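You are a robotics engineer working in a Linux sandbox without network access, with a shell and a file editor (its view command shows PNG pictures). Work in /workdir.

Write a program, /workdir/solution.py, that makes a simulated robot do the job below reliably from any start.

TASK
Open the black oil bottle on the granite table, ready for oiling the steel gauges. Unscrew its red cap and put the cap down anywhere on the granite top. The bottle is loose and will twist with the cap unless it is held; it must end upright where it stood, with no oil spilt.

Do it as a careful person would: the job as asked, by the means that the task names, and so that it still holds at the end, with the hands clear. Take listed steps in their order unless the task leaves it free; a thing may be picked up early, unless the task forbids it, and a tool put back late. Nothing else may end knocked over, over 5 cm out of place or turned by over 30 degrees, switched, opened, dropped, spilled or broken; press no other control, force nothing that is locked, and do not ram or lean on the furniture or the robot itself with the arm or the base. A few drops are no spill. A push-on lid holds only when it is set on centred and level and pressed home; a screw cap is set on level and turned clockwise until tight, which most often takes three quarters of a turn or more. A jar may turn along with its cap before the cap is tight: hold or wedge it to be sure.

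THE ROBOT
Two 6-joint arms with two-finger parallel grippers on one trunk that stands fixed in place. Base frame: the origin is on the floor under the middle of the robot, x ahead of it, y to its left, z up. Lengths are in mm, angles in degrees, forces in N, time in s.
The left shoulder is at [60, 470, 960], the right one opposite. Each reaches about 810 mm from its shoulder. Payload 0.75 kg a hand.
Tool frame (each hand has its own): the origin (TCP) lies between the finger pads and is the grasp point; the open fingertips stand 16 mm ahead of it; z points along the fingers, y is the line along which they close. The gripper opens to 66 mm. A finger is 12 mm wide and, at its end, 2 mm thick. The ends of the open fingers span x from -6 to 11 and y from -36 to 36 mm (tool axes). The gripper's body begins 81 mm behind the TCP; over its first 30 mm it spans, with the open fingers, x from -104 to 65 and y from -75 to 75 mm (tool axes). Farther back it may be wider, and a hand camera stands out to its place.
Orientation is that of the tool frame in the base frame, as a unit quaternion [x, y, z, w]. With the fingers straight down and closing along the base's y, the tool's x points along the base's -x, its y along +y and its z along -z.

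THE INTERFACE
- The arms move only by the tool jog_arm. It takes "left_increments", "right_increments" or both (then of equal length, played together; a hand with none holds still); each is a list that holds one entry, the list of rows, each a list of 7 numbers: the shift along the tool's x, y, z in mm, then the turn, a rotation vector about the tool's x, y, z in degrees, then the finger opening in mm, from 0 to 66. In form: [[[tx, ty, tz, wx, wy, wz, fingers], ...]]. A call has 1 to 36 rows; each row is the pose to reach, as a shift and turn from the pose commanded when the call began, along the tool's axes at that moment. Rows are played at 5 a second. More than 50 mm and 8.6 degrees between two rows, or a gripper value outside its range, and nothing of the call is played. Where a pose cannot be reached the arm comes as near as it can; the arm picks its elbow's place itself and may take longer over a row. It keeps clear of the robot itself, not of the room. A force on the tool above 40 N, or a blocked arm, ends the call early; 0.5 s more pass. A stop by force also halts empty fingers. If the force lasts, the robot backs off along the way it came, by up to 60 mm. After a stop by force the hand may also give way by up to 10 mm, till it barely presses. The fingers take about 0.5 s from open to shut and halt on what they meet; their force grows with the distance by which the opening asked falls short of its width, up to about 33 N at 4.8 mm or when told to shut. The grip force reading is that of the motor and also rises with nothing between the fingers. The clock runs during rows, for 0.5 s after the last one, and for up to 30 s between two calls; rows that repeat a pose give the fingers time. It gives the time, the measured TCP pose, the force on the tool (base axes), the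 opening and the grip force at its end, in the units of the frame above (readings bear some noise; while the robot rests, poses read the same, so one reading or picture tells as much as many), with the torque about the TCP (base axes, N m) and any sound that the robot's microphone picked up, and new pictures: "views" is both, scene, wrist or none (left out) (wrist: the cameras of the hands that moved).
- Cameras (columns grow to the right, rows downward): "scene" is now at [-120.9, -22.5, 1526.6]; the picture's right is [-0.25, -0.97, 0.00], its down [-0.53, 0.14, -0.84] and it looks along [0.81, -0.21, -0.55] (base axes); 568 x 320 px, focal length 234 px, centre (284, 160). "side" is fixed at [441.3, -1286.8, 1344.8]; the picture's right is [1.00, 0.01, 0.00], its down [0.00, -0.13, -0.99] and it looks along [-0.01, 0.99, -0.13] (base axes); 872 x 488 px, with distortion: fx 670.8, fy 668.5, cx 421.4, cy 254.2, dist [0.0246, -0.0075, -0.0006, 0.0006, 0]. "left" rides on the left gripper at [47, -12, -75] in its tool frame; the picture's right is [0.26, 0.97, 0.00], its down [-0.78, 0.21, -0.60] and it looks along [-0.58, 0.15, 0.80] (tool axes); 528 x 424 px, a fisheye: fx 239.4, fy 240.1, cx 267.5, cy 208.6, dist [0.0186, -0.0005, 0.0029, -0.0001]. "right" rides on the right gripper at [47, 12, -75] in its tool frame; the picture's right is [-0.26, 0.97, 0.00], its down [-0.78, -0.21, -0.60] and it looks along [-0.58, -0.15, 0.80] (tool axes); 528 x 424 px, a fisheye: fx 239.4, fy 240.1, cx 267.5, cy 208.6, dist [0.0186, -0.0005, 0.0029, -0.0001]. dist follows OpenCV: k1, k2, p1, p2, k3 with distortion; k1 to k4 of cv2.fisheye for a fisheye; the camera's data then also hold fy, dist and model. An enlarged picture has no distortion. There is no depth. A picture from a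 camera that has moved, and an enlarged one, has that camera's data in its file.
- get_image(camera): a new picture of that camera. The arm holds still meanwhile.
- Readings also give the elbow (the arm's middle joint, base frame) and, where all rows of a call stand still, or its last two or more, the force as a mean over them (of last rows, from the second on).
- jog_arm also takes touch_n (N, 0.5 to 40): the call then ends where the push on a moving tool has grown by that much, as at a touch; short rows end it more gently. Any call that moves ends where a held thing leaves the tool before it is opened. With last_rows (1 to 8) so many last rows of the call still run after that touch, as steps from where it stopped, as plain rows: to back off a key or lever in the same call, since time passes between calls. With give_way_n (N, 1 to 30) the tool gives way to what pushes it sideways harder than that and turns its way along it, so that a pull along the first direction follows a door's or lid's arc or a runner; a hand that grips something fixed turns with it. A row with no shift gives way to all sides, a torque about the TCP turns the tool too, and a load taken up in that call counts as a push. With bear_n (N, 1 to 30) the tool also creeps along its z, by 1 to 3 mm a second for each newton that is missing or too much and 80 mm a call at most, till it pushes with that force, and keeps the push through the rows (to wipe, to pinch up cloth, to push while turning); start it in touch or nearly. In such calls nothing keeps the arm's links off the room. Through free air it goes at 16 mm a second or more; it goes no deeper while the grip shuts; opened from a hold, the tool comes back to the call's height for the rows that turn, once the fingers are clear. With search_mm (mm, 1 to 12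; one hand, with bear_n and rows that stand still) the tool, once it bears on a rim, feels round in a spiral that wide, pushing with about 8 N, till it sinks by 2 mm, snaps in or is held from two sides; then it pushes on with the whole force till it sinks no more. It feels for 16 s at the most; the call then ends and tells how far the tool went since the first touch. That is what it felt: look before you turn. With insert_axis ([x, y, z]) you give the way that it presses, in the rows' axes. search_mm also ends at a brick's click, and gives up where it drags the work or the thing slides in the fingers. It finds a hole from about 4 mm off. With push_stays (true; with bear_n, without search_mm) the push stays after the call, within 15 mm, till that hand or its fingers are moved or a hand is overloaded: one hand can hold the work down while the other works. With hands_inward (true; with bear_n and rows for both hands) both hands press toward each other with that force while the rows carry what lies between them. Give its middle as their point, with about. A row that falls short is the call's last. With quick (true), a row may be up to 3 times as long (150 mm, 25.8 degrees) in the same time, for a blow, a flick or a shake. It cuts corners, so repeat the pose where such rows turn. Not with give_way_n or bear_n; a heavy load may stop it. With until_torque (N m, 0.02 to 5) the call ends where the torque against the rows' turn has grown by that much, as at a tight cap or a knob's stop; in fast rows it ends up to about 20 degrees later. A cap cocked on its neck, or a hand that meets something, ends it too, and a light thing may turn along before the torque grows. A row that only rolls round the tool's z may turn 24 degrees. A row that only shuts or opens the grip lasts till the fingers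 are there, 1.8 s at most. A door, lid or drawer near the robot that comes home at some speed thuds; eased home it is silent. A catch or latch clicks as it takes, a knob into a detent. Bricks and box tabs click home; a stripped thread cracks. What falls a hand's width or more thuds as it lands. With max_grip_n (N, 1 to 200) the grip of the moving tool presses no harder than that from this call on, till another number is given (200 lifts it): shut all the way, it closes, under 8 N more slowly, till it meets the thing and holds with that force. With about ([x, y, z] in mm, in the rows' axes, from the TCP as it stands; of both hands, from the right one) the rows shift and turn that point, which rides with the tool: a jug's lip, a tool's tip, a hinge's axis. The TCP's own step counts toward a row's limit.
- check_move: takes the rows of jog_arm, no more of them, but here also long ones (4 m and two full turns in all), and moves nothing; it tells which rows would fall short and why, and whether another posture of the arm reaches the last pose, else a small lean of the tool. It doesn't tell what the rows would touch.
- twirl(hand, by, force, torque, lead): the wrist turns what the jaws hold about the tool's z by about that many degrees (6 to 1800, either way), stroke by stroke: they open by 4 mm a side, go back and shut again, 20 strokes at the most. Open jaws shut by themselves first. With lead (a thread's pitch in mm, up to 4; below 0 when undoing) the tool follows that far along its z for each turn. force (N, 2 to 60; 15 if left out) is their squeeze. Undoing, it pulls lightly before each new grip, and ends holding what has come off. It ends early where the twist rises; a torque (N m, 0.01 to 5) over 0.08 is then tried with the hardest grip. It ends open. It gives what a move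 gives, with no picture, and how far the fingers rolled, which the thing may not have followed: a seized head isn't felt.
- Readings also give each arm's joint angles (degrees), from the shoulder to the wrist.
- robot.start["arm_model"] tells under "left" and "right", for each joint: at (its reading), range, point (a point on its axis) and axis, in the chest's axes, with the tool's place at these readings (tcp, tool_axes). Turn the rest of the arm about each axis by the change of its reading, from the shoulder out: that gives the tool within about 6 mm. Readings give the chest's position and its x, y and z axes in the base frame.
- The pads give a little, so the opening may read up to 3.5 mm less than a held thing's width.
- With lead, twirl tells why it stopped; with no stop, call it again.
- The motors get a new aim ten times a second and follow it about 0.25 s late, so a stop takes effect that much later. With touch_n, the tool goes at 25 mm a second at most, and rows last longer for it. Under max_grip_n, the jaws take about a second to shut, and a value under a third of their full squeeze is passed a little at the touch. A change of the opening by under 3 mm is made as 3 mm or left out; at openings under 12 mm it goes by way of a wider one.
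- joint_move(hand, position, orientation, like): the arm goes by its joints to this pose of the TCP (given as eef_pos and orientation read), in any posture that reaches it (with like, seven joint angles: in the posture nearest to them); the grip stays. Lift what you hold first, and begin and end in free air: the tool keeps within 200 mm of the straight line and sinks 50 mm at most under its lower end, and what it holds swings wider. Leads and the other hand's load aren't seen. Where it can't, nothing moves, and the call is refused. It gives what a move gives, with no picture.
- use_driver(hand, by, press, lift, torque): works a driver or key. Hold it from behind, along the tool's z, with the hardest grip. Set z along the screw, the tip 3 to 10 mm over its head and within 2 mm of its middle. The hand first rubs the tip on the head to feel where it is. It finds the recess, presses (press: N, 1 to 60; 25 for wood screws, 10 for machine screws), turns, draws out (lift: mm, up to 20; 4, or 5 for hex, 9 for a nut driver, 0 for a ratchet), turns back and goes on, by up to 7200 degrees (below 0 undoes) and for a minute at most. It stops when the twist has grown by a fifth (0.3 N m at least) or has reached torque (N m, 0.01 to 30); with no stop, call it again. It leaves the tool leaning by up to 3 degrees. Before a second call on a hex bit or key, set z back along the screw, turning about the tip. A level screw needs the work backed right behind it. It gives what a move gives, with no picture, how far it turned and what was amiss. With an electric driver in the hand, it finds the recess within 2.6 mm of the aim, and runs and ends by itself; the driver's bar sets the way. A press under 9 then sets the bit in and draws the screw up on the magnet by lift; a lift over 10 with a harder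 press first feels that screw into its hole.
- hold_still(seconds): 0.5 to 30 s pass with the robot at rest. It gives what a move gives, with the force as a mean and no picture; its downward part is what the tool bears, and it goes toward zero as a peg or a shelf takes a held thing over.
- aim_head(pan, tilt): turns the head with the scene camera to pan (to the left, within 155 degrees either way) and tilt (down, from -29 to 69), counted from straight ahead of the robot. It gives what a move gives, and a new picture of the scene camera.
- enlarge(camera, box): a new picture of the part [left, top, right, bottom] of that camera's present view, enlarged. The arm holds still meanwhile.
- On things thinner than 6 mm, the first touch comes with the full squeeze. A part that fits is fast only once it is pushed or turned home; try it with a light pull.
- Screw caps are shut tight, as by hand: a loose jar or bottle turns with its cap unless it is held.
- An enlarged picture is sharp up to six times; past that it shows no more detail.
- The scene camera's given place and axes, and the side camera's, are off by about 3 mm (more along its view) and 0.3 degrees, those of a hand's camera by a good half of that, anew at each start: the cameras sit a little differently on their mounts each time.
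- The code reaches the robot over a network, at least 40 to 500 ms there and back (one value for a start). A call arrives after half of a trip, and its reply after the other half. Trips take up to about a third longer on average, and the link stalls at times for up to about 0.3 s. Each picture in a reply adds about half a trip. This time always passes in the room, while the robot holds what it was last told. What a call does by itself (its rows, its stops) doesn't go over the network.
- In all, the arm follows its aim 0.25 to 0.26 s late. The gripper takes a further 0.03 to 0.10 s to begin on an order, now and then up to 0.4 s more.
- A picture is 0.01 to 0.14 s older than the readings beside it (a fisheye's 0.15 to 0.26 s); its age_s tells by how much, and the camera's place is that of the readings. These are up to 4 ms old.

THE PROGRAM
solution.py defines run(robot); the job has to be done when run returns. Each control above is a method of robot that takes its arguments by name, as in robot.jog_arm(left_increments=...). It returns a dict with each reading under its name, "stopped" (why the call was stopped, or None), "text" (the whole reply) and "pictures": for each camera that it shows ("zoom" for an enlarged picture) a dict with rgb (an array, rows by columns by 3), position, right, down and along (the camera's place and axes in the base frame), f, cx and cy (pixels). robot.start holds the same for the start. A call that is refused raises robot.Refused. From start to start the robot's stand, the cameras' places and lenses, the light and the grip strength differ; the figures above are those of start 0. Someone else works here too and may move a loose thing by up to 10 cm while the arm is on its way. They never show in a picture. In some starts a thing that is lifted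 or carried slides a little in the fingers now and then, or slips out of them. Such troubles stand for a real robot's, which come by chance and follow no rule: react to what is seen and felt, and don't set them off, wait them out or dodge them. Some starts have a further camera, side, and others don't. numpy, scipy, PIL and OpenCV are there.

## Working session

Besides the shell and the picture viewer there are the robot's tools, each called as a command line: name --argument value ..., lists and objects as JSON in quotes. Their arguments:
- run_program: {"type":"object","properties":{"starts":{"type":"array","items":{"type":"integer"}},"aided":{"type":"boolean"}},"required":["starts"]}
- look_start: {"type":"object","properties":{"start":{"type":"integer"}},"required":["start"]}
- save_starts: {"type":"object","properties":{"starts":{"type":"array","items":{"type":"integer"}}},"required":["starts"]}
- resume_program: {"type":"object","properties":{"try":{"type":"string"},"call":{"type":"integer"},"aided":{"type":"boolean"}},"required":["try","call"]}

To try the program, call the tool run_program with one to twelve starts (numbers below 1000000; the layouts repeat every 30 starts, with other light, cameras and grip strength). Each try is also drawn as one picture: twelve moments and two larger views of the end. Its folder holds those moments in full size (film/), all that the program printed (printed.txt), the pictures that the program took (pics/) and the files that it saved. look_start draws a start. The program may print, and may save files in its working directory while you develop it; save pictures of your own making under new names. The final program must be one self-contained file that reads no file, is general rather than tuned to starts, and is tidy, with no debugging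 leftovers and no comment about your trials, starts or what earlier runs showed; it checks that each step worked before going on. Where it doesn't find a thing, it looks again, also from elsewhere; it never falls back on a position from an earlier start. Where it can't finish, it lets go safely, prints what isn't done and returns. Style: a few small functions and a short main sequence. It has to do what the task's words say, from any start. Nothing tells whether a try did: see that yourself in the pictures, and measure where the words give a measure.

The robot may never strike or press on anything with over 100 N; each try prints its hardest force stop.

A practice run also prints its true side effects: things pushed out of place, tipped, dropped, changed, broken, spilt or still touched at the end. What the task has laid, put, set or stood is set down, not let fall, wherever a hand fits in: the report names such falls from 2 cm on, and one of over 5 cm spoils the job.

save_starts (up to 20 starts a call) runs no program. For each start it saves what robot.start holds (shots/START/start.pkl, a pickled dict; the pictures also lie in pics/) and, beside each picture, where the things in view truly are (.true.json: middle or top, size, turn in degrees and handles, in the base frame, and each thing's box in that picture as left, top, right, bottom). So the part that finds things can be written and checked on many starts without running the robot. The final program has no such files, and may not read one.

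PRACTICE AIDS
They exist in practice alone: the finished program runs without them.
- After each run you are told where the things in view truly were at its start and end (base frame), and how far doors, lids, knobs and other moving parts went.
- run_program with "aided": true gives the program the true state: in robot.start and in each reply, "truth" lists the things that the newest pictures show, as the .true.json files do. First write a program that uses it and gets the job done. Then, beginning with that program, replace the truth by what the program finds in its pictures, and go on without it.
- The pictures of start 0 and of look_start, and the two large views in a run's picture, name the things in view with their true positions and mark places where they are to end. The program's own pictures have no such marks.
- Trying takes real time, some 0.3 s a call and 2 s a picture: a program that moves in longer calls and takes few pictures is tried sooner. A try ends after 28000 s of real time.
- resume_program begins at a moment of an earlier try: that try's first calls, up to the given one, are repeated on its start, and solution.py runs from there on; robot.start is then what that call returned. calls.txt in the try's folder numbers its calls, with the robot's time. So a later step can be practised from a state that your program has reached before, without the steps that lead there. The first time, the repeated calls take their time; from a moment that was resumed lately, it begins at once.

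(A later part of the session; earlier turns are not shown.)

```bash
cd /workdir/dev; wc -l core.py dbg.py; cat core.py
```

```text
  630 core.py
   45 dbg.py
  675 total
"""Open the oil bottle and put its cap down on the granite top.

The cap is too far off for a hand pointing down, so one hand pinches the bottle's flat faces while
the other takes the cap from the side and swings round it, stroke by stroke. The head camera finds
the bottle; each hand aims by fitting the bottle's outline in its own camera.
Lengths are in mm, angles in degrees; a pose is (position, axes) in the base frame.
"""
from collections import namedtuple

import cv2
import numpy as np
from scipy.ndimage import gaussian_filter1d, map_coordinates
from scipy.optimize import least_squares
from scipy.spatial.transform import Rotation

UP = np.array([0.0, 0.0, 1.0])

# The bottle and its cap, as sections (height, half length, half width, squareness).
CAP_RADIUS, CAP_HALF_HEIGHT, CAP_ABOVE_FOOT = 19.5, 11.0, 216.0
BODY_SECTIONS = [(0, 45, 20, 3.7), (0.05, 51, 24.5, 3.7), (2, 57, 27.7, 3.8), (8, 58.7, 28.4, 4.3),
                 (140, 58.7, 28.4, 4.3), (150, 58, 28.2, 4), (160, 54.3, 26.8, 3.8), (170, 45, 24.8, 3.3),
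                 (180, 34, 23, 2.9), (190, 23.4, 20.8, 2.2), (197, 18.2, 18, 2), (204, 16.7, 16.7, 2)]
CAP_SECTIONS = [(-10.55, 16, 16, 2), (-10.5, 18.8, 18.8, 2), (-9.5, 19.5, 19.5, 2),
                (10.2, 19.5, 19.5, 2), (11.7, 18.3, 18.3, 2), (11.75, 16, 16, 2)]

OPEN, SHUT = 66.0, 0.0
WRIST_REACH = 590.0                         # shoulder to wrist, with some bend left in the elbow
HOLD_POINT = np.array([-14.0, 0.0, -118.0])  # holding fingertips, from the shut cap in the bottle's axes
HOLD_TILT, TURN_TILT, PLACE_TILT = 5.0, 28.0, 42.0  # fingers below the level
HANDS_APART = 22.0                          # least difference of the two hands' headings
LONGEST_STROKE, SHORTEST_STROKE = 48.0, 34.0
PULL = 9.0                                  # upward lead in each stroke; only a free cap follows it
FREE_RISE = 7.0                             # more than the thread can raise the cap

# at: the middle of the shut cap; axes: x along the flat faces, z up the neck; rise: how far the cap is up.
Bottle = namedtuple("Bottle", "at axes rise")
Plan = namedtuple("Plan", "holder turner slant slide")


class Unfinished(Exception):
    """A step did not work."""


# ---------------------------------------------------------------- geometry

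def unit(v):
    return v / np.linalg.norm(v, axis=-1, keepdims=True)


def turned(rotvec):
    return Rotation.from_rotvec(rotvec, degrees=True).as_matrix()


def rotvec(axes):
    return Rotation.from_matrix(axes).as_rotvec(degrees=True)


def heading(vector):
    return np.degrees(np.arctan2(vector[1], vector[0]))


def wrapped(angle):
    return (angle + 180) % 360 - 180


def hand_axes(towards, tilt):
    """Tool axes with the fingers on this heading, tilted below the level and closing level."""
    return Rotation.from_euler("ZY", [towards, 90 + tilt], degrees=True).as_matrix()


def cap_of(bottle):
    return bottle.at + bottle.axes[:, 2] * bottle.rise


def loft(sections, base=0.0):
    """Grids of surface points and outward normals through superelliptic sections."""
    sections = np.array(sections, float)
    heights = np.union1d(sections[:, 0], np.arange(sections[0, 0] + 2.5, sections[-1, 0], 3))
    a, b, power = (np.interp(heights, sections[:, 0], sections[:, i])[:, None] for i in (1, 2, 3))
    angle = np.linspace(0, 2 * np.pi, 73)
    c, s = np.cos(angle), np.sin(angle)
    k = (np.abs(c) ** power + np.abs(s) ** power) ** (-1 / power)
    points = np.stack([a * k * c, b * k * s, base + heights[:, None] + 0 * k], -1)
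    return points, unit(np.cross(np.gradient(points, axis=1), np.gradient(points, axis=0)))


BODY, CAP = loft(BODY_SECTIONS, -CAP_ABOVE_FOOT), loft(CAP_SECTIONS)


# ---------------------------------------------------------------- pictures

def camera_axes(pic):
    return np.column_stack([pic["right"], pic["down"], pic["along"]])


def project(pic, points):
    """Pixels of base-frame points."""
    x, y, z = np.moveaxis((points - pic["position"]) @ camera_axes(pic), -1, 0)
    if pic.get("model") == "fisheye":
        r = np.hypot(x, y) + 1e-9
        t = np.arctan2(r, z)
        scale = t * np.polyval([*pic["dist"][::-1], 1], t * t) / r
    else:
        scale = 1 / z
    return np.stack([pic["f"] * x * scale + pic["cx"], pic.get("fy", pic["f"]) * y * scale + pic["cy"]], -1) - 0.5


def sight_lines(pic, pixels):
    """Unit base-frame directions of pixels."""
    xy = (pixels + 0.5 - [pic["cx"], pic["cy"]]) / [pic["f"], pic.get("fy", pic["f"])]
    r = np.linalg.norm(xy, axis=-1, keepdims=True) + 1e-9
    t = np.arctan(r)
    if pic.get("model") == "fisheye":
        for _ in range(4):
            t = r / np.polyval([*pic["dist"][::-1], 1], t * t)
    return np.concatenate([xy / r * np.sin(t), np.cos(t)], -1) @ camera_axes(pic).T


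def redness(pic):
    r, g, b = np.moveaxis(cv2.GaussianBlur(pic["rgb"].astype("f4"), (0, 0), 0.7), -1, 0)
    excess = np.clip(r - np.maximum(g, b) - 1.5 * np.abs(g - b), 0, None)
    return excess / np.maximum(cv2.dilate(excess, np.ones((7, 7))), 0.25 * r + 10)


def darkness(pic):
    grey = pic["rgb"].astype("f4").mean(-1)
    return -cv2.GaussianBlur(grey, (0, 0), 0.7) / (0.6 * cv2.GaussianBlur(grey, (0, 0), 6) + 15)


def red_patches(pic):
    """For each compact red patch, where it would be if it were the cap."""
    mask = cv2.morphologyEx((redness(pic) > 0.5).astype("u1"), cv2.MORPH_CLOSE, np.ones((3, 3)))
    found = []
    for contour in cv2.findContours(mask, cv2.RETR_EXTERNAL, cv2.CHAIN_APPROX_NONE)[0]:
        if len(contour) >= 14 and cv2.contourArea(contour) > 0.5 * cv2.contourArea(cv2.convexHull(contour)):
            edge = sight_lines(pic, contour[:, 0])
            middle = unit(edge.mean(0))
            width = np.ptp(edge @ unit(np.cross(middle, UP))) + 1 / pic["f"]
            found.append(pic["position"] + middle * 2 * CAP_RADIUS / width)
    return found


def silhouette(pic, shape, at, axes):
    mask = np.zeros(pic["rgb"].shape[:2], "u1")
    rings = np.round(project(pic, shape[0][:, ::2] @ axes.T + at) * 8).astype("i4")
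    for i in range(len(rings) - 1):
        cv2.fillConvexPoly(mask, cv2.convexHull(np.vstack(rings[i:i + 2])), 1, shift=3)
    return mask


def outline(pic, shape, at, axes, hidden):
    """Points of a shape (in its own axes) on its visible outline, their pixels and outward directions."""
    both = np.concatenate(shape, -1)
    facing = np.sum(shape[1] * unit(shape[0] - (pic["position"] - at) @ axes), -1)
    grazed = []
    for a, b in ((np.s_[:-1], np.s_[1:]), (np.s_[:, :-1], np.s_[:, 1:])):
        flips = facing[a] * facing[b] < 0
        share = (facing[a][flips] / (facing[a][flips] - facing[b][flips]))[:, None]
        grazed.append(both[a][flips] * (1 - share) + both[b][flips] * share)
    points, normals = np.hsplit(np.vstack(grazed), 2)
    pixels = project(pic, points @ axes.T + at)
    out = unit(project(pic, (points + 0.1 * normals) @ axes.T + at) - pixels)
    seen = map_coordinates(hidden, (pixels + 2.5 * out).T[::-1], order=0, cval=1) == 0
    return points[seen], pixels[seen], out[seen]


def nearest_edges(image, pixels, out, span):
    """For each pixel, the best outward fall of the image within span pixels, and its strength (0 to 1)."""
    steps = np.arange(-span - 3, span + 3.1, 0.25)
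    samples = pixels[:, None] + steps[:, None] * out[:, None]
    profile = map_coordinates(image, [samples[..., 1], samples[..., 0]], order=1, mode="nearest")
    fall = np.clip(-gaussian_filter1d(profile, 3, order=1) * 35, 0, None)
    best = np.argmax(np.sqrt(fall) * np.exp(-0.5 * (steps / span) ** 2), 1)
    return pixels + steps[best, None] * out, np.minimum(fall[np.arange(len(best)), best], 1)


def fit_bottle(pic, guess, slack):
    """Fit the bottle to the picture's edges, from a guess whose three rotations and rise may be off by slack.

    Returns the bottle and the shares of the body's and of the cap's outline that lie on edges.
    """
    dark, red = darkness(pic), redness(pic)
    slack, change = np.r_[30, 30, 30, slack], np.zeros(7)

    def changed(x):
        return Bottle(guess.at + x[:3], turned(x[3:6]) @ guess.axes, guess.rise + x[6])

    def misfit(x):
        at, axes, rise = changed(x)
        return np.sum((project(pic, (points + np.outer(on_cap, UP) * rise) @ axes.T + at) - edges) * out, -1)

    for span in (14, 10, 7, 5, 3, 2, 2):
        now = changed(change)
        body, cap = silhouette(pic, BODY, now.at, now.axes), silhouette(pic, CAP, cap_of(now), now.axes)
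        from_below = pic["position"][2] < now.at[2] - 60
        parts = []
        for shape, at, image, hidden in ((BODY, now.at, dark, body | cap),
                                         (CAP, cap_of(now), red, cap | body * from_below)):
            points, pixels, out = outline(pic, shape, at, now.axes, hidden)
            parts.append((points, out, *nearest_edges(image, pixels, out, span), np.full(len(out), shape is CAP)))
        points, out, edges, strength, on_cap = (np.concatenate(part) for part in zip(*parts))
        for _ in range(3):
            weight = 0.5 * strength / np.hypot(1, misfit(change) / (0.35 * span))
            change = least_squares(lambda x: np.r_[misfit(x) * weight, x / slack], change, method="lm").x
    good = strength * (np.abs(misfit(change)) < 1.2)
    return changed(change), *(good[part].sum() / max(part.sum(), 20) for part in (~on_cap, on_cap))


def best_fit(pic, guesses, slack):
    return max((fit_bottle(pic, guess, slack) for guess in guesses), key=lambda fit: 2 * fit[1] + fit[2])


def close_up(robot, pic, point, radius):
    """The head camera's enlarged picture round a point."""
    middle, half = project(pic, point), radius * pic["f"] / np.linalg.norm(point - pic["position"])
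    size = pic["rgb"].shape[1::-1]
    box = np.r_[np.clip(middle - half, 0, np.subtract(size, 20)), np.clip(middle + half, 20, size)]
    return robot.enlarge(camera="scene", box=[int(v) for v in box])["pictures"]["zoom"]


def find_bottle(robot):
    """Look round with the head for a red cap on a black bottle within the arms' range."""
    for pan, tilt in ((0, 35), (20, 42), (-20, 42), (0, 25), (0, 55)):
        pic = robot.aim_head(pan=pan, tilt=tilt)["pictures"]["scene"]
        for patch in red_patches(pic):
            if not 500 < np.linalg.norm(patch - pic["position"]) < 1400:
                continue
            zoom = close_up(robot, pic, patch - 100 * UP, 160)
            at = min(red_patches(zoom), key=lambda p: np.linalg.norm(p - patch), default=patch)
            guesses = [Bottle(at, turned(yaw * UP), 0) for yaw in (0, 15, -15, 35, -35, 60, -60, 90)]
            bottle, body, cap = best_fit(zoom, guesses, [0.1, 0.1, 10, 0.01])
            if body > 0.55 and cap > 0.6:
                return Bottle(bottle.at, turned(heading(bottle.axes[:, 0]) * UP), 0)
    raise Unfinished("the bottle was not found")


def still_there(robot, bottle):
    """Whether the head camera sees the cap where it was."""
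    pic = robot.get_image(camera="scene")["pictures"]["scene"]
    return any(np.linalg.norm(project(pic, p) - project(pic, bottle.at)) < 2.5 for p in red_patches(pic))


def bare_granite(pic, foot):
    """A grid of points at the table's height, and each one's distance from anything but bare granite."""
    x, y = np.meshgrid(np.arange(-400, 401, 4.0), np.arange(-500, 501, 4.0), indexing="ij")
    grid = foot + np.stack([x, y, 0 * x], -1)
    pixels = project(pic, grid).astype("f4")
    top = cv2.GaussianBlur(cv2.remap(pic["rgb"].astype("f4"), pixels, None, cv2.INTER_LINEAR) + 5, (0, 0), 1.2)
    grey, near = top.mean(-1), np.hypot(x, y) < 180
    tint = top / grey[..., None]
    plain = np.abs(tint - np.median(tint[near], 0)).max(-1) < 0.1
    plain &= np.abs(np.log(grey / cv2.GaussianBlur(grey, (0, 0), 6))) < 0.2
    labels = cv2.connectedComponents(plain.astype("u1"), connectivity=4)[1]
    table = labels == np.bincount(labels[near & plain], minlength=1).argmax()
    return grid, 4 * cv2.distanceTransform(np.pad(table & plain, 1).astype("u1"), cv2.DIST_L2, 5)[1:-1, 1:-1]


# ---------------------------------------------------------------- arms

class Arm:
    """One arm, steered by its joints.

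    Each joint truly stands a steady offset from its reading, which the hand camera measures, and
    trails its aim by a lag that depends on the way it turns, which the readings show.
    """

    def __init__(self, robot, name):
        self.robot, self.name, self.reply = robot, name, robot.start
        model = robot.start["arm_model"][name]
        chest, chest_axes = np.array(robot.start["chest position"]), np.array(robot.start["chest axes"])
        self.moving = [i for i, (low, high) in enumerate(model["range"]) if high > low]
        self.model_angles = np.array(model["at"])[self.moving]
        self.points = chest + np.array(model["point"])[self.moving] @ chest_axes
        self.joint_axes = unit(np.array(model["axis"])[self.moving] @ chest_axes)
        self.tool = chest + model["tcp"] @ chest_axes, turned(rotvec((model["tool_axes"] @ chest_axes).T))
        self.shoulder = self.points[1]
        self.hand_length = np.linalg.norm(self.tool[0] - self.points[4])
        self.side = np.sign(self.shoulder[1])
        pic, (at, axes) = robot.start["pictures"][name], self.read_pose()
        self.camera = (pic["position"] - at) @ axes, axes.T @ camera_axes(pic)
        self.opening, self.aim = OPEN, self.angles()
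        self.offset, self.sightings = np.zeros(6), []
        self.lag = np.array([[-0.2, -2.0, -0.9, -0.4, -0.4, -0.2], [0.2, -0.3, 0.1, 0.4, 0.3, 0.2]])
        self.rising = np.ones(6, int)

    def read(self, what):
        return self.reply[f"{self.name}_{what}"]

    def read_pose(self):
        return np.array(self.read("eef_pos")), Rotation.from_quat(self.read("orientation")).as_matrix()

    def angles(self):
        return np.array(self.read("joint angles"))[self.moving]

    def forward(self, angles):
        """The tool's pose at these joint angles."""
        at, axes = self.tool
        turns = turned((angles - self.model_angles)[:, None] * self.joint_axes)
        for point, turn in zip(self.points[::-1], turns[::-1]):
            at, axes = point + turn @ (at - point), turn @ axes
        return at, axes

    def inverse(self, pose, near):
        """The readings, near these, at which the tool truly has this pose."""
        def miss(angles):
            at, axes = self.forward(angles + self.offset)
            return np.r_[at - pose[0], 3 * rotvec(axes @ pose[1].T), 0.05 * (angles - near)]
        solved = least_squares(miss, near, method="lm")
        if np.linalg.norm(solved.fun[:6]) > 5:
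            raise Unfinished(f"the {self.name} arm cannot reach {pose[0].round()}")
        return solved.x

    def pose(self):
        return self.forward(self.angles() + self.offset)

    def reaches(self, at, axes):
        return np.linalg.norm(at - axes[..., 2] * self.hand_length - self.shoulder, axis=-1) < WRIST_REACH

    def play(self, aims):
        """Send joint aims as rows of the tool; a stop is an error."""
        for first in range(0, len(aims), 35):
            chunk, (at, axes) = aims[first:first + 35], self.forward(self.aim)
            rows = [[*map(float, np.r_[(p - at) @ axes, rotvec(axes.T @ a)]), self.opening]
                    for p, a in map(self.forward, chunk + chunk[-1:])]
            self.reply, self.aim = self.robot.jog_arm(**{f"{self.name}_increments": [rows]}), chunk[-1]
            if self.reply["stopped"]:
                self.aim = self.angles() + self.lag.mean(0)
                raise Unfinished(f"the {self.name} arm was stopped: {self.reply['stopped']}")

    def follow(self, poses, free=True):
        """Go through these poses, leading each joint by its lag. In free air the lags are refined."""
        angles, aims = self.angles(), [self.aim]
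        for pose in poses:
            goal = self.inverse(pose, angles)
            self.rising = np.where(np.abs(goal - angles) > 0.08, goal > angles, self.rising)
            angles, aim = goal, goal + np.choose(self.rising, self.lag)
            (p, a), (q, b) = self.forward(aims[-1]), self.forward(aim)
            rows = 1 + int(max(np.linalg.norm(q - p) / 40, np.linalg.norm(rotvec(a.T @ b)) / 7))
            aims.extend(np.linspace(aims[-1], aim, rows + 1)[1:])
        self.play(aims[1:])
        if free:
            self.lag[self.rising, range(6)] += 0.7 * np.clip(angles - self.angles(), -1, 1)

    def move(self, at, axes, step=10.0, free=True):
        """Go to a pose along a straight line, step mm a row."""
        start, start_axes = self.pose()
        turn = rotvec(axes @ start_axes.T)
        rows = 1 + int(max(np.linalg.norm(at - start) / step, np.linalg.norm(turn) / 4))
        self.follow([(start + (at - start) * u, turned(turn * u) @ start_axes)
                     for u in np.linspace(0, 1, rows + 1)[1:]], free)

    def settle(self, at, axes, step=10.0):
        """Move, and make up for what the soft joints fall short."""
        for _ in range(4):
            self.move(at, axes, step)
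            if np.linalg.norm(self.pose()[0] - at) < 1.8:
                break

    def swing(self, pivot, by, shift, free):
        """Turn the hand about the upright line through pivot, shifting it evenly on the way."""
        at, axes = self.pose()
        shares = np.linspace(0, 1, 2 + int(abs(by) / 3.5))[1:]
        self.follow([(pivot + turned(by * u * UP) @ (at - pivot) + shift * u, turned(by * u * UP) @ axes)
                     for u in shares], free)

    def grip(self, opening):
        """Open or shut the fingers; returns how wide they end."""
        self.opening = opening
        self.play([self.aim])
        return self.read("opening")

    def relax(self):
        """Stop pushing on whatever the hand touches."""
        self.play(list(np.linspace(self.aim, self.angles() + self.lag.mean(0), 4)[1:]))

    def park(self):
        self.move(self.shoulder + [240, 0, 200], hand_axes(0, 90), step=30)

    def picture(self):
        """The hand camera's picture, placed where the hand truly is."""
        pic = self.robot.get_image(camera=self.name)["pictures"][self.name]
        at, axes = self.pose()
        return dict(pic, position=at + axes @ self.camera[0],
                    **dict(zip(("right", "down", "along"), (axes @ self.camera[1]).T)))

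    def look(self, expected, rises=(0,), cap_in_view=True):
        """The bottle as the hand camera sees it, or None. The cap may be higher up by any of rises."""
        pic, cap = self.picture(), cap_of(expected)
        distance = np.linalg.norm(cap - pic["position"])
        patch = min(red_patches(pic), key=lambda p: np.linalg.norm(p - cap), default=cap)
        shifts = [0 * UP]
        if cap_in_view:
            shifts.append(pic["position"] + unit(patch - pic["position"]) * distance - cap)
        rolls = (0,) if self.sightings else (0, -6, 6)
        guesses = [Bottle(expected.at + shift - rise * UP, turned(roll * unit(cap - pic["position"])) @ expected.axes,
                          expected.rise + rise) for shift in shifts for rise in rises for roll in rolls]
        slack = [2, 2, 2] if self.sightings else [4, 4, 4]
        seen, body, cap = best_fit(pic, guesses, slack + [2 if len(rises) > 1 else 0.3])
        return seen if body > 0.45 and (cap > 0.5 or not cap_in_view) else None

    def calibrate(self, bottle):
        """Look at the bottle, whose place is known, and refine the joint offsets. Returns it as seen."""
        seen = self.look(bottle)
        if seen is None:
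            return None
        at, axes = self.pose()
        self.sightings.append((self.angles(), (seen.at - at) @ axes, axes.T @ seen.axes, bottle))

        def miss(offset):
            misses = [offset / 4]
            for angles, point, turn, known in self.sightings:
                at, axes = self.forward(angles + offset)
                misses += [(at + axes @ point - known.at) / 2, rotvec(axes @ turn @ known.axes.T) / [1, 1, 2.5]]
            return np.concatenate(misses)
        self.offset = least_squares(miss, self.offset, method="lm").x
        at, axes = self.pose()
        return Bottle(at + axes @ self.sightings[-1][1], axes @ self.sightings[-1][2], seen.rise)


# ---------------------------------------------------------------- planning

def hold_pose(bottle, slant, back=0.0):
    """The holding hand's pose, its fingertips back mm short of their place on the flat faces."""
    axes = bottle.axes @ hand_axes(slant, HOLD_TILT)
    return bottle.at + bottle.axes @ (HOLD_POINT - [back, 0, 0]) - 16 * axes[:, 2], axes


def stroke_range(turner, bottle, slant):
    """First and last heading of the turning hand: in reach, clear of the holding hand, anticlockwise."""
    straight = heading(bottle.at - turner.shoulder)
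    holding = heading(bottle.axes[:, 0]) + slant
    usable = [h for h in straight + np.arange(-40, 41, 2.0)
              if turner.side * wrapped(holding - h) >= HANDS_APART and turner.reaches(bottle.at, hand_axes(h, TURN_TILT))]
    usable = sorted(usable, key=lambda h: abs(h - straight))[:1 + int(LONGEST_STROKE / 2)]
    return min(usable, default=0), max(usable, default=0)


def make_plan(arms, bottle):
    """Which hand holds, how slanted to the faces, and how far the bottle must slide to be in both hands' reach."""
    slides = sorted((np.array([x, y, 0.0]) for x in range(-200, 41, 20) for y in range(-200, 201, 20)),
                    key=np.linalg.norm)
    for slide in slides:
        moved = bottle._replace(at=bottle.at + slide)
        for lean in (0, 4, 8, 12):
            for turner, holder in (arms, arms[::-1]):
                slant = turner.side * lean
                if all(holder.reaches(*hold_pose(b, slant)) for b in (bottle, moved)):
                    if np.ptp(stroke_range(turner, moved, slant)) >= SHORTEST_STROKE:
                        return Plan(holder, turner, slant, slide)
    raise Unfinished("the bottle is out of reach")


def find_spot(robot, turner, bottle):
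    """The nearest roomy patch of bare granite on the turning hand's side of the bottle."""
    pic = robot.get_image(camera="scene")["pictures"]["scene"]
    grid, room = bare_granite(pic, bottle.at - CAP_ABOVE_FOOT * UP)
    outward = unit((grid - turner.shoulder) * [1, 1, 0])
    under_hand = np.indices(room.shape) - np.moveaxis(outward[..., :2], -1, 0) * 100 / 4
    room = np.minimum(room, map_coordinates(room, under_hand, order=0) + 40)
    fingers = outward * np.cos(np.radians(PLACE_TILT)) - UP * np.sin(np.radians(PLACE_TILT))
    usable = turner.reaches(grid + 150 * UP + 10 * outward, fingers[..., None].repeat(3, -1))
    usable &= turner.side * (grid - bottle.at) @ bottle.axes[:, 1] > 160
    merit = np.where(usable, np.minimum(room, 110) - 0.15 * np.linalg.norm(grid - bottle.at, axis=-1), -np.inf)
    best = np.unravel_index(merit.argmax(), merit.shape)
    if not usable[best] or room[best] < 40:
        raise Unfinished("there is no free spot for the cap")
    return grid[best]


# ---------------------------------------------------------------- steps

def close_in(robot, plan, bottle):
    """Bring the open holding fingers round the bottle; False if it is not where it was seen."""
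    holder = plan.holder
    at, axes = hold_pose(bottle, plan.slant, back=140)
    holder.move(at + 25 * UP, axes, step=30)
    for back in (120, 90, 65):
        seen = holder.calibrate(bottle) if still_there(robot, bottle) else None
        if seen is None:
            return False
        holder.settle(*hold_pose(bottle._replace(at=seen.at), plan.slant, back))
    for back in (58, 30, 0):
        for _ in range(3):
            before, seen = seen, holder.look(seen, cap_in_view=False)
            if seen is None or np.linalg.norm(seen.at - before.at) > 12:
                return False
            tips = seen.at + seen.axes @ HOLD_POINT
            aimed = bottle._replace(at=tips - bottle.axes @ HOLD_POINT)
            at, axes = holder.pose()
            if abs((at + 16 * axes[:, 2] - tips) @ bottle.axes[:, 1]) < 2 or back == 0:
                break
            holder.settle(*hold_pose(aimed, plan.slant, (tips - at - 16 * axes[:, 2]) @ bottle.axes[:, 0]))
        holder.settle(*hold_pose(aimed, plan.slant, back), step=6)
    return True


def back_off(holder, along):
    """Open the holding hand, draw it straight off the bottle and park it."""
    holder.relax()
    holder.grip(OPEN)
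    at, axes = holder.pose()
    holder.move(at - 70 * along, axes, step=6)
    holder.move(at - 130 * along + 25 * UP, axes, step=20)
    holder.park()


def hold_bottle(robot, arms):
    """Find the bottle and pinch its flat faces, starting afresh whenever it has been moved."""
    for _ in range(5):
        bottle = find_bottle(robot)
        plan = make_plan(arms, bottle)
        plan.holder.sightings.clear()
        if close_in(robot, plan, bottle) and 50 < plan.holder.grip(SHUT) < 61:
            return plan, bottle
        back_off(plan.holder, bottle.axes[:, 0])
    raise Unfinished("the bottle could not be held")


def slide_bottle(holder, at, axes):
    """Slide the held bottle slowly over the table till the hand has this pose."""
    for _ in range(2):
        if np.linalg.norm((holder.pose()[0] - at)[:2]) > 8:
            holder.move(at, axes, step=4, free=False)
    holder.relax()
    if not 50 < holder.read("opening") < 61:
        raise Unfinished("the bottle slipped out of the fingers")


def look_again(arm, expected, rises=(0,)):
    for _ in range(3):
        seen = arm.look(expected, rises)
        if seen is not None:
            return seen
    raise Unfinished(f"the {arm.name} hand lost sight of the bottle")


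def approach_cap(turner, bottle, first, last):
    """Bring the turning hand before the cap, measuring its joint offsets at both ends of the stroke."""
    turner.sightings.clear()
    seen = None
    for towards, back in (((first + last) / 2, 150), (last, 110), (last, 70), (first, 70), (first, 40)):
        axes = hand_axes(towards, TURN_TILT)
        turner.move(bottle.at - back * axes[:, 2], axes, step=15 if seen else 30)
        seen = turner.calibrate(bottle) or seen
        if seen is None and back < 150:
            raise Unfinished("the turning hand does not see the cap")
    return seen


def take_cap(turner, seen, towards):
    """Centre the open fingers on the cap and shut them."""
    for _ in range(5):
        turner.settle(cap_of(seen) + UP, hand_axes(towards, TURN_TILT), step=6)
        seen = look_again(turner, seen)
        if np.linalg.norm(turner.pose()[0] - cap_of(seen) - UP) < 2.5:
            break
    if not 32 < turner.grip(SHUT) < 43:
        raise Unfinished("the fingers missed the cap")
    return seen


def raise_cap(turner, seen, by, height):
    """Turn the held cap by an angle while drawing it up; returns the bottle as then seen."""
    at, axes = turner.pose()
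    held = (cap_of(seen) - at) @ axes
    turner.swing(cap_of(seen), by, height * UP, free=False)
    at, axes = turner.pose()
    expected = seen._replace(at=seen.at + at + axes @ held - cap_of(seen))
    return look_again(turner, expected, rises=np.linspace(0, height, 3))


def unscrew(turner, bottle, slant):
    """Turn the cap stroke by stroke, pulling lightly, till it comes off in the fingers."""
    first, last = stroke_range(turner, bottle, slant)
    seen = approach_cap(turner, bottle, first, last)
    for _ in range(30):
        seen = take_cap(turner, seen, first)
        seen = raise_cap(turner, seen, last - first, PULL)
        for _ in range(6):
            if seen.rise < FREE_RISE:
                break
            seen = raise_cap(turner, seen, 0, 12)
            if seen.rise > 30:
                return seen
        turner.relax()
        turner.grip(OPEN)
        turner.swing(cap_of(seen), first - last, cap_of(seen) + UP - turner.pose()[0], free=True)
    raise Unfinished("the cap did not come off")


def put_cap_down(turner, seen, spot):
    """Carry the cap off the bottle, lower it till the table stops the hand, and let go."""
    at, axes = turner.pose()
    held = (cap_of(seen) - at) @ axes
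    turner.move(at + 70 * unit((spot - at) * [1, 1, 0]), axes, step=12)
    axes = hand_axes(heading(spot - turner.shoulder), PLACE_TILT)
    landed = np.r_[spot[:2], seen.at[2] - CAP_ABOVE_FOOT + CAP_HALF_HEIGHT + 4] - axes @ held
    turner.move(landed + 40 * UP, axes, step=15)
    turner.settle(landed + 20 * UP, axes, step=6)
    for height in range(8, -45, -6):
        turner.move(landed + height * UP, axes, step=3, free=False)
        if turner.pose()[0][2] - landed[2] - height > 8:
            break
    else:
        raise Unfinished("the cap did not meet the table")
    turner.relax()
    turner.grip(OPEN)
    at, axes = turner.pose()
    turner.move(at + 40 * UP - 20 * axes[:, 2], axes, step=6)
    turner.move(at + 200 * UP - 60 * axes[:, 2], axes, step=25)
    turner.park()


def run(robot):
    arms = [Arm(robot, "left"), Arm(robot, "right")]
    try:
        for arm in arms:
            arm.park()
        plan, bottle = hold_bottle(robot, arms)
        holder, turner = plan.holder, plan.turner
        at, axes = holder.pose()
        slide_bottle(holder, at + plan.slide, axes)
        moved = bottle._replace(at=bottle.at + holder.pose()[0] - at)
        spot = find_spot(robot, turner, moved)
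        seen = unscrew(turner, moved, plan.slant)
        put_cap_down(turner, seen, spot)
        slide_bottle(holder, at, axes)
        back_off(holder, bottle.axes[:, 0])
    except (Unfinished, robot.Refused) as problem:
        print("Not done:", problem)
```

```bash
cd /workdir/dev; cat dbg.py; cat mont.py; ls /workdir /workdir/runs
```

```text
# ======== development logging
import functools, traceback
np.set_printoptions(precision=1, suppress=True, linewidth=220)
_out = open("dbg.txt", "w"); _n = [0]; _R = [None]
def log(*a): print(f"[{_n[0]}]", *a, file=_out, flush=True)
def _att(R): return np.degrees([np.arctan2(-R[0,1],R[1,1]),-np.arcsin(R[2,2]),np.arcsin(R[2,1])])
def _b(b): return None if b is None else f"at {b.at} rot {rotvec(b.axes)} rise {b.rise:.1f}"
class _Robot:
    def __init__(s, r): s._r = r; s.start = r.start; s.Refused = r.Refused; s._t = None
    def __getattr__(s, name):
        def f(**k):
            o = getattr(s._r, name)(**k); _n[0] += 1
            if o.get("stopped"): log("STOP", name, o["stopped"])
            for key in o:
                if key not in ("stopped","text","pictures","truth","time_s") and not key.startswith(("left_","right_","chest","head pan")): log("  NOTE", key, o[key])
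            if o.get("truth"):
                t = [(t["name"][:3], t["centre"], t.get("yaw"), t.get("tilt")) for t in o["truth"] if t["name"] in ("slideway oil bottle", "lid")]
                if t != s._t: log("  TRUTH", t)
                s._t = t
            return o
        return f
def _wrap(owner, name, after):
    f = owner[name] if isinstance(owner, dict) else getattr(owner, name)
    def g(*a, **k):
        r = f(*a, **k); after(r, *a, **k); return r
    if isinstance(owner, dict): owner[name] = g
    else: setattr(owner, name, g)
def _state(s): p, R = s.pose(); return f"{s.name[0]} {p} {_att(R)} F {s.read('contact_force')} op {s.read('opening')}"
_wrap(Arm, "follow", lambda r, s, poses, free=True: log("   go" if free else "   push", _state(s), "err", s.pose()[0] - poses[-1][0], len(poses)))
_wrap(Arm, "grip", lambda r, s, o: log("  grip", _state(s), s.read("grasp_force"), "t", s.reply["time_s"]))
_wrap(Arm, "calibrate", lambda r, s, *a: log("  cal", s.name, s.offset, _b(r)))
_G = globals()
_wrap(_G, "best_fit", lambda r, *a: log("   fit", _b(r[0]), "%.2f %.2f" % r[1:]))
_wrap(_G, "find_bottle", lambda r, *a: log("FOUND", _b(r)))
_wrap(_G, "still_there", lambda r, *a: r or log("MOVED"))
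_wrap(_G, "make_plan", lambda r, *a: log("PLAN hold", r.holder.name, r.slant, r.slide))
_wrap(_G, "find_spot", lambda r, *a: log("SPOT", r))
_wrap(_G, "approach_cap", lambda r, t, b, f, l: log("RANGE %.0f %.0f" % (f, l)))
_wrap(_G, "raise_cap", lambda r, t, s, by, h: log("RAISE", round(by), _b(r)))
_run = run
def run(robot):
    try: _run(_Robot(robot))
    except Exception: log(traceback.format_exc()); raise
import sys
from PIL import Image, ImageDraw
def mont(files,out,cols=3,w=528,gamma=0.8):
    ims=[Image.open(f).convert('RGB') for f in files]
    ims=[im.resize((w,int(im.height*w/im.width)),Image.LANCZOS) for im in ims]
    rows=[ims[i:i+cols] for i in range(0,len(ims),cols)]
    W=Image.new('RGB',(w*cols,sum(max(i.height for i in r) for r in rows))); y=0;k=0
    for r in rows:
        for j,im in enumerate(r):
            im=im.point(lambda v:int(255*(v/255)**gamma)); ImageDraw.Draw(im).text((3,3),files[k].split('/')[-1],fill=(255,255,0)); W.paste(im,(j*w,y)); k+=1
        y+=max(i.height for i in r)
    W.save(out)
if __name__=='__main__':
    d=sys.argv[1]; mont([f'{d}/{n}.png' for n in sys.argv[4:]],'/workdir/pics/v.png',int(sys.argv[2]),int(sys.argv[3]))
/workdir:
dev
pics
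runs
shots
solution.py
start0

/workdir/runs:
003_start0
004_start0
004_start10
004_start11
004_start12
004_start7
005_start0
006_start0
006_start2
006_start6
007_start0
007_start1
007_start2
```

```bash
cd /workdir/runs/007_start2; ls; cut -c1-230 dbg.txt | tail -130
```

```text
calls.txt
dbg.txt
film
film.png
pics
printed.txt
solution.py
[82]   NOTE left joints allow a turn about the tool's z of [130.0, -210.0]
[82]    go l [ 581.3   -1.8 1102.1] [-63.9  28.1   0.3] F [-18.9, 13.3, -4.9] op 66.1 err [ 0.9 -1.9  0.1] 1
[83]   NOTE left joints allow a turn about the tool's z of [130.0, -210.0]
[83]    go l [ 583.2    1.  1100.5] [-64.1  28.   -0.1] F [28.8, -18.8, 5.7] op 66.1 err [ 2.8  0.9 -1.6] 1
[84]   NOTE left joints allow a turn about the tool's z of [130.0, -210.0]
[84]   TRUTH [('sli', [581.0, 1.0, 991.0], -1.0, 0), ('lid', [581.0, 1.0, 1097.0], 128.0, 0)]
[84]    go l [ 581.1    0.1 1102. ] [-63.7  28.   -0.2] F [17.2, -10.1, 0.8] op 66.1 err [ 0.7  0.  -0.1] 1
[85]   NOTE taken 
[85]   TRUTH [('sli', [581.0, 1.0, 992.0], -1.0, 0), ('lid', [581.0, 1.0, 1097.0], 128.0, 0)]
[85]    fit at [ 580.6   -0.  1097.1] rot [-3.  -1.5  3.4] rise 3.7 0.93 0.86
[86]   NOTE left joints allow a turn about the tool's z of [130.0, -210.0]
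[86]   grip l [ 579.5   -0.8 1103.9] [-64.   27.9  -0.1] F [25.4, -17.8, 6.6] op 35.8 33.6 t 118.6
[87]   NOTE left joints allow a turn about the tool's z of [200.0, -140.0]
[87]   TRUTH [('sli', [581.0, 1.0, 992.0], -1.0, 1), ('lid', [581.0, 0.0, 1098.0], 170.0, 1)]
[87]    push l [ 580.9   -0.4 1103.6] [-22.8  29.3   0. ] F [-17.7, 26.9, -6.7] op 35.8 err [ 0.5  0.8 -9.3] 13
[88]   NOTE taken 
[88]    fit at [ 581.     0.8 1096. ] rot [-0.4 -1.8  0.7] rise 4.8 0.74 0.92
[88] RAISE 42 at [ 581.     0.8 1096. ] rot [-0.4 -1.8  0.7] rise 4.8
[89]   NOTE left joints allow a turn about the tool's z of [200.0, -140.0]
[89]   TRUTH [('sli', [580.0, 1.0, 992.0], -1.0, 1), ('lid', [580.0, 0.0, 1098.0], 169.0, 1)]
[90]   NOTE left joints allow a turn about the tool's z of [200.0, -140.0]
[90]   TRUTH [('sli', [580.0, 2.0, 992.0], -1.0, 0), ('lid', [580.0, 2.0, 1097.0], 169.0, 0)]
[90]   grip l [ 578.6   -2.6 1100.5] [-23.9  30.    0.3] F [14.9, -16.8, 6.0] op 65.9 0.0 t 125.7
[91]   NOTE left joints allow a turn about the tool's z of [130.0, -210.0]
[91]   TRUTH [('sli', [580.0, 2.0, 991.0], -1.0, 0), ('lid', [580.0, 2.0, 1097.0], 169.0, 0)]
[91]    go l [ 576.9    2.8 1105.4] [-66.2  29.7   0.5] F [-24.8, 15.2, -9.1] op 65.9 err [-2.2 -0.5  3.6] 13
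[92]   NOTE left joints allow a turn about the tool's z of [130.0, -210.0]
[92]   TRUTH [('sli', [580.0, 2.0, 992.0], -1.0, 0), ('lid', [580.0, 2.0, 1097.0], 169.0, 0)]
[92]    go l [ 579.     1.3 1103.8] [-63.5  27.8  -0. ] F [27.9, -18.4, 7.5] op 65.9 err [-1.8  0.4  2. ] 1
[93]   NOTE left joints allow a turn about the tool's z of [130.0, -210.0]
[93]   TRUTH [('sli', [580.0, 2.0, 991.0], -1.0, 0), ('lid', [580.0, 2.0, 1097.0], 169.0, 0)]
[93]    go l [ 581.9    1.4 1103.5] [-64.   27.9   0.1] F [-25.5, 17.9, -8.6] op 65.9 err [1.  0.5 1.8] 1
[94]   NOTE left joints allow a turn about the tool's z of [130.0, -210.0]
[94]   TRUTH [('sli', [580.0, 2.0, 992.0], -1.0, 0), ('lid', [580.0, 2.0, 1097.0], 169.0, 0)]
[94]    go l [ 581.4    1.7 1097.3] [-64.   28.6  -0.2] F [27.9, -18.3, 5.3] op 65.9 err [ 0.6  0.8 -4.5] 1
[95]   NOTE left joints allow a turn about the tool's z of [130.0, -210.0]
[95]   TRUTH [('sli', [580.0, 2.0, 991.0], -1.0, 0), ('lid', [580.0, 2.0, 1097.0], 169.0, 0)]
[95]    go l [ 580.9    2.1 1100.3] [-64.   28.1  -0. ] F [28.0, -19.0, 7.5] op 65.9 err [ 0.1  1.2 -1.5] 1
[96]   NOTE taken 
[96]    fit at [ 580.1    0.2 1096.8] rot [-2.3 -1.3  3. ] rise 4.4 0.87 0.90
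[97]   NOTE left joints allow a turn about the tool's z of [130.0, -210.0]
[97]    go l [ 579.4    0.8 1101.2] [-64.   28.1  -0.2] F [-12.0, 9.0, -2.5] op 65.9 err [-0.6  0.4 -1. ] 1
[98]   NOTE taken 
[98]    fit at [ 579.6   -0.3 1097.6] rot [-2.8 -1.6  3.5] rise 4.1 0.89 0.88
[99]   NOTE left joints allow a turn about the tool's z of [130.0, -210.0]
[99]   TRUTH [('sli', [580.0, 2.0, 992.0], 0.0, 0), ('lid', [580.0, 2.0, 1097.0], 170.0, 0)]
[99]   grip l [ 579.   -0. 1102.] [-64.3  28.1  -0.1] F [-19.5, 13.4, -0.3] op 36.2 32.7 t 137.9
[100]   NOTE left joints allow a turn about the tool's z of [200.0, -140.0]
[100]   TRUTH [('sli', [580.0, 2.0, 992.0], -1.0, 0), ('lid', [580.0, 1.0, 1098.0], -149.0, 0)]
[100]    push l [ 580.4    1.6 1101.9] [-22.9  29.4  -0.2] F [-16.6, 25.3, -5.3] op 36.2 err [ 1.4  2.  -9.1] 13
[101]   NOTE taken 
[101]    fit at [ 580.3    2.7 1094.1] rot [-0.6 -1.3  1. ] rise 6.8 0.73 0.91
[101] RAISE 42 at [ 580.3    2.7 1094.1] rot [-0.6 -1.3  1. ] rise 6.8
[102]   NOTE left joints allow a turn about the tool's z of [200.0, -140.0]
[102]   TRUTH [('sli', [580.0, 2.0, 992.0], -1.0, 0), ('lid', [580.0, 1.0, 1098.0], -150.0, 0)]
[103]   NOTE left joints allow a turn about the tool's z of [200.0, -140.0]
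[103]   TRUTH [('sli', [580.0, 2.0, 992.0], 0.0, 0), ('lid', [580.0, 2.0, 1098.0], -149.0, 0)]
[103]   grip l [ 579.1   -0.2 1099.1] [-23.9  30.   -0.2] F [13.2, -14.9, 5.5] op 66.1 0.2 t 145.1
[104]   NOTE left joints allow a turn about the tool's z of [130.0, -210.0]
[104]   TRUTH [('sli', [580.0, 2.0, 991.0], 0.0, 0), ('lid', [580.0, 2.0, 1098.0], -149.0, 0)]
[104]    go l [ 578.3    3.9 1103.7] [-65.7  29.8   0.1] F [-23.4, 14.8, -8.1] op 66.1 err [-0.1 -0.3  1.7] 13
[105]   NOTE left joints allow a turn about the tool's z of [130.0, -210.0]
[105]    go l [ 579.4    2.8 1102.8] [-64.1  28.2  -0.1] F [27.6, -18.7, 7.8] op 66.1 err [-0.7 -0.   0.9] 1
[106]   NOTE taken 
[106]    fit at [ 579.8    0.7 1095.9] rot [-3.3 -2.2  3.1] rise 6.5 0.56 0.87
[107]   NOTE left joints allow a turn about the tool's z of [130.0, -210.0]
[107]   TRUTH [('sli', [580.0, 2.0, 992.0], 0.0, 0), ('lid', [580.0, 2.0, 1098.0], -149.0, 0)]
[107]   grip l [ 578.7    1.5 1102.7] [-64.1  27.9  -0.3] F [28.1, -17.9, 7.1] op 36.4 33.0 t 151.7
[108]   NOTE left joints allow a turn about the tool's z of [200.0, -140.0]
[108]   TRUTH [('sli', [580.0, 2.0, 992.0], -1.0, 0), ('lid', [580.0, 1.0, 1098.0], -107.0, 0)]
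[108]    push l [ 579.7    1.7 1102.7] [-22.6  29.1  -0.1] F [-17.5, 25.0, -4.7] op 36.4 err [ 1.1  0.9 -9. ] 13
[109]   NOTE taken 
[109]    fit at [ 580.9    2.5 1095.1] rot [-0.3 -1.7  0.6] rise 6.1 0.75 0.90
[109] RAISE 42 at [ 580.9    2.5 1095.1] rot [-0.3 -1.7  0.6] rise 6.1
[110]   NOTE left joints allow a turn about the tool's z of [200.0, -140.0]
[110]   TRUTH [('sli', [580.0, 1.0, 992.0], -1.0, 0), ('lid', [580.0, 1.0, 1098.0], -108.0, 0)]
[111]   NOTE left joints allow a turn about the tool's z of [200.0, -140.0]
[111]   TRUTH [('sli', [580.0, 2.0, 992.0], 0.0, 0), ('lid', [580.0, 2.0, 1098.0], -108.0, 0)]
[111]   grip l [ 579.4    1.  1101.5] [-23.5  29.2  -0.1] F [10.5, -12.6, 4.2] op 66.1 0.1 t 158.9
[112]   NOTE left joints allow a turn about the tool's z of [130.0, -210.0]
[112]   TRUTH [('sli', [580.0, 2.0, 991.0], 0.0, 0), ('lid', [580.0, 2.0, 1098.0], -108.0, 0)]
[112]    go l [ 579.6    4.2 1101.4] [-65.4  29.5  -0.2] F [-25.3, 15.9, -7.9] op 66.1 err [-0.4  0.4 -0.9] 13
[113]   NOTE left joints allow a turn about the tool's z of [130.0, -220.0]
[113]    go l [ 579.8    1.7 1102.7] [-64.   27.7   0.1] F [26.0, -17.9, 6.2] op 66.1 err [-0.9 -0.8  0.4] 1
[114]   NOTE taken 
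[114]    fit at [ 579.8    0.1 1096.9] rot [-2.5 -1.3  3.2] rise 5.7 0.88 0.92
[115]   NOTE left joints allow a turn about the tool's z of [130.0, -220.0]
[115]   TRUTH [('sli', [580.0, 2.0, 992.0], 0.0, 0), ('lid', [580.0, 2.0, 1098.0], -107.0, 0)]
[115]   grip l [ 578.2    0.  1103.3] [-64.1  27.6   0.1] F [23.3, -16.3, 5.5] op 36.2 33.1 t 166.3
[116]   NOTE left joints allow a turn about the tool's z of [200.0, -140.0]
[116]   TRUTH [('sli', [580.0, 2.0, 992.0], 0.0, 0), ('lid', [580.0, 0.0, 1103.0], -65.0, 1)]
[116]    push l [ 579.6   -0.1 1106.7] [-22.6  28.5   0.6] F [-18.2, 24.6, -9.0] op 36.2 err [ 0.9  0.8 -5.7] 13
[117]   NOTE taken 
[117]    fit at [ 580.2    1.6 1095.4] rot [ 0.4 -1.9 -0. ] rise 10.4 0.81 0.89
[117] RAISE 42 at [ 580.2    1.6 1095.4] rot [ 0.4 -1.9 -0. ] rise 10.4
[118]   NOTE left joints allow a turn about the tool's z of [200.0, -140.0]
[118]   TRUTH [('sli', [580.0, 1.0, 992.0], 0.0, 0), ('lid', [580.0, -1.0, 1110.0], -65.0, 2)]
[118]    push l [ 579.9   -0.2 1114.6] [-23.2  29.    0.9] F [-19.3, 24.4, -11.3] op 36.2 err [ 0.3 -0.1 -4. ] 1
[119]   NOTE taken 
[119]    fit at [ 581.4    1.1 1096. ] rot [ 0.8 -1.2 -0.1] rise 18.0 0.83 0.86
[119] RAISE 0 at [ 581.4    1.1 1096. ] rot [ 0.8 -1.2 -0.1] rise 18.0
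[120]   NOTE left joints allow a turn about the tool's z of [200.0, -150.0]
[120]   TRUTH [('sli', [580.0, 2.0, 992.0], 0.0, 0), ('lid', [578.0, -4.0, 1119.0], -66.0, 2)]
[120]    push l [ 577.6   -3.4 1123.4] [-24.2  29.5   1. ] F [-17.4, 22.2, -9.0] op 36.2 err [-2.3 -3.2 -3.2] 1
[121]   NOTE taken 
[121]    fit at [ 580.4   -0.8 1095.5] rot [ 2.1 -2.5  0.1] rise 27.7 0.72 0.82
[121] RAISE 0 at [ 580.4   -0.8 1095.5] rot [ 2.1 -2.5  0.1] rise 27.7
[122]   NOTE left joints allow a turn about the tool's z of [190.0, -150.0]
[122]   TRUTH [('sli', [580.0, 2.0, 992.0], 0.0, 0), ('lid', [574.0, -6.0, 1127.0], -67.0, 2)]
[122]    push l [ 575.8   -6.8 1131.8] [-25.2  30.    1.2] F [-7.5, 10.5, -1.1] op 36.2 err [-1.8 -3.4 -3.7] 1
[123]   NOTE taken 
[123]    fit at [ 579.5   -4.7 1106.5] rot [ 3.3 -2.4  0.2] rise 25.2 0.51 0.89
[123] RAISE 0 at [ 579.5   -4.7 1106.5] rot [ 3.3 -2.4  0.2] rise 25.2
[124]   NOTE left joints allow a turn about the tool's z of [190.0, -150.0]
[124]   TRUTH [('sli', [580.0, 2.0, 992.0], 0.0, 0), ('lid', [572.0, -9.0, 1126.0], -69.0, 3)]
[124]    push l [ 573.3   -9.8 1131.8] [-26.6  30.3   1.3] F [-4.4, 7.0, -3.9] op 36.2 err [ -2.5  -3.  -12. ] 1
[125]   NOTE taken 
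[125]   TRUTH [('sli', [580.0, 2.0, 992.0], 0.0, 0), ('lid', [571.0, -9.0, 1126.0], -69.0, 3)]
[125]    fit at [ 577.5   -7.2 1108.5] rot [ 5.  -2.8  2. ] rise 23.3 0.46 0.67
[125] RAISE 0 at [ 577.5   -7.2 1108.5] rot [ 5.  -2.8  2. ] rise 23.3
[126]   NOTE left joints allow a turn about the tool's z of [190.0, -150.0]
[126]   TRUTH [('sli', [580.0, 2.0, 992.0], 0.0, 0), ('lid', [570.0, -14.0, 1119.0], -70.0, 4)]
[126]    push l [ 571.3  -14.7 1124.7] [-27.7  30.9   1.8] F [4.9, -7.0, 1.1] op 36.2 err [ -2.   -4.8 -19. ] 1
[127]   NOTE taken 
[127]    fit at [ 573.1  -12.1 1095.1] rot [ 4.1 -0.3  3.3] rise 29.0 0.24 0.92
[128]   NOTE taken 
[128]   TRUTH [('sli', [580.0, 2.0, 991.0], 0.0, 0), ('lid', [570.0, -14.0, 1120.0], -70.0, 4)]
[128]    fit at [ 581.4   -8.5 1086.4] rot [ 8.8 -3.   1.3] rise 38.3 0.43 0.65
[129]   NOTE taken 
[129]    fit at [ 573.8   -7.4 1105.3] rot [ 6.1 -6.2  2.3] rise 21.3 0.44 0.59
```

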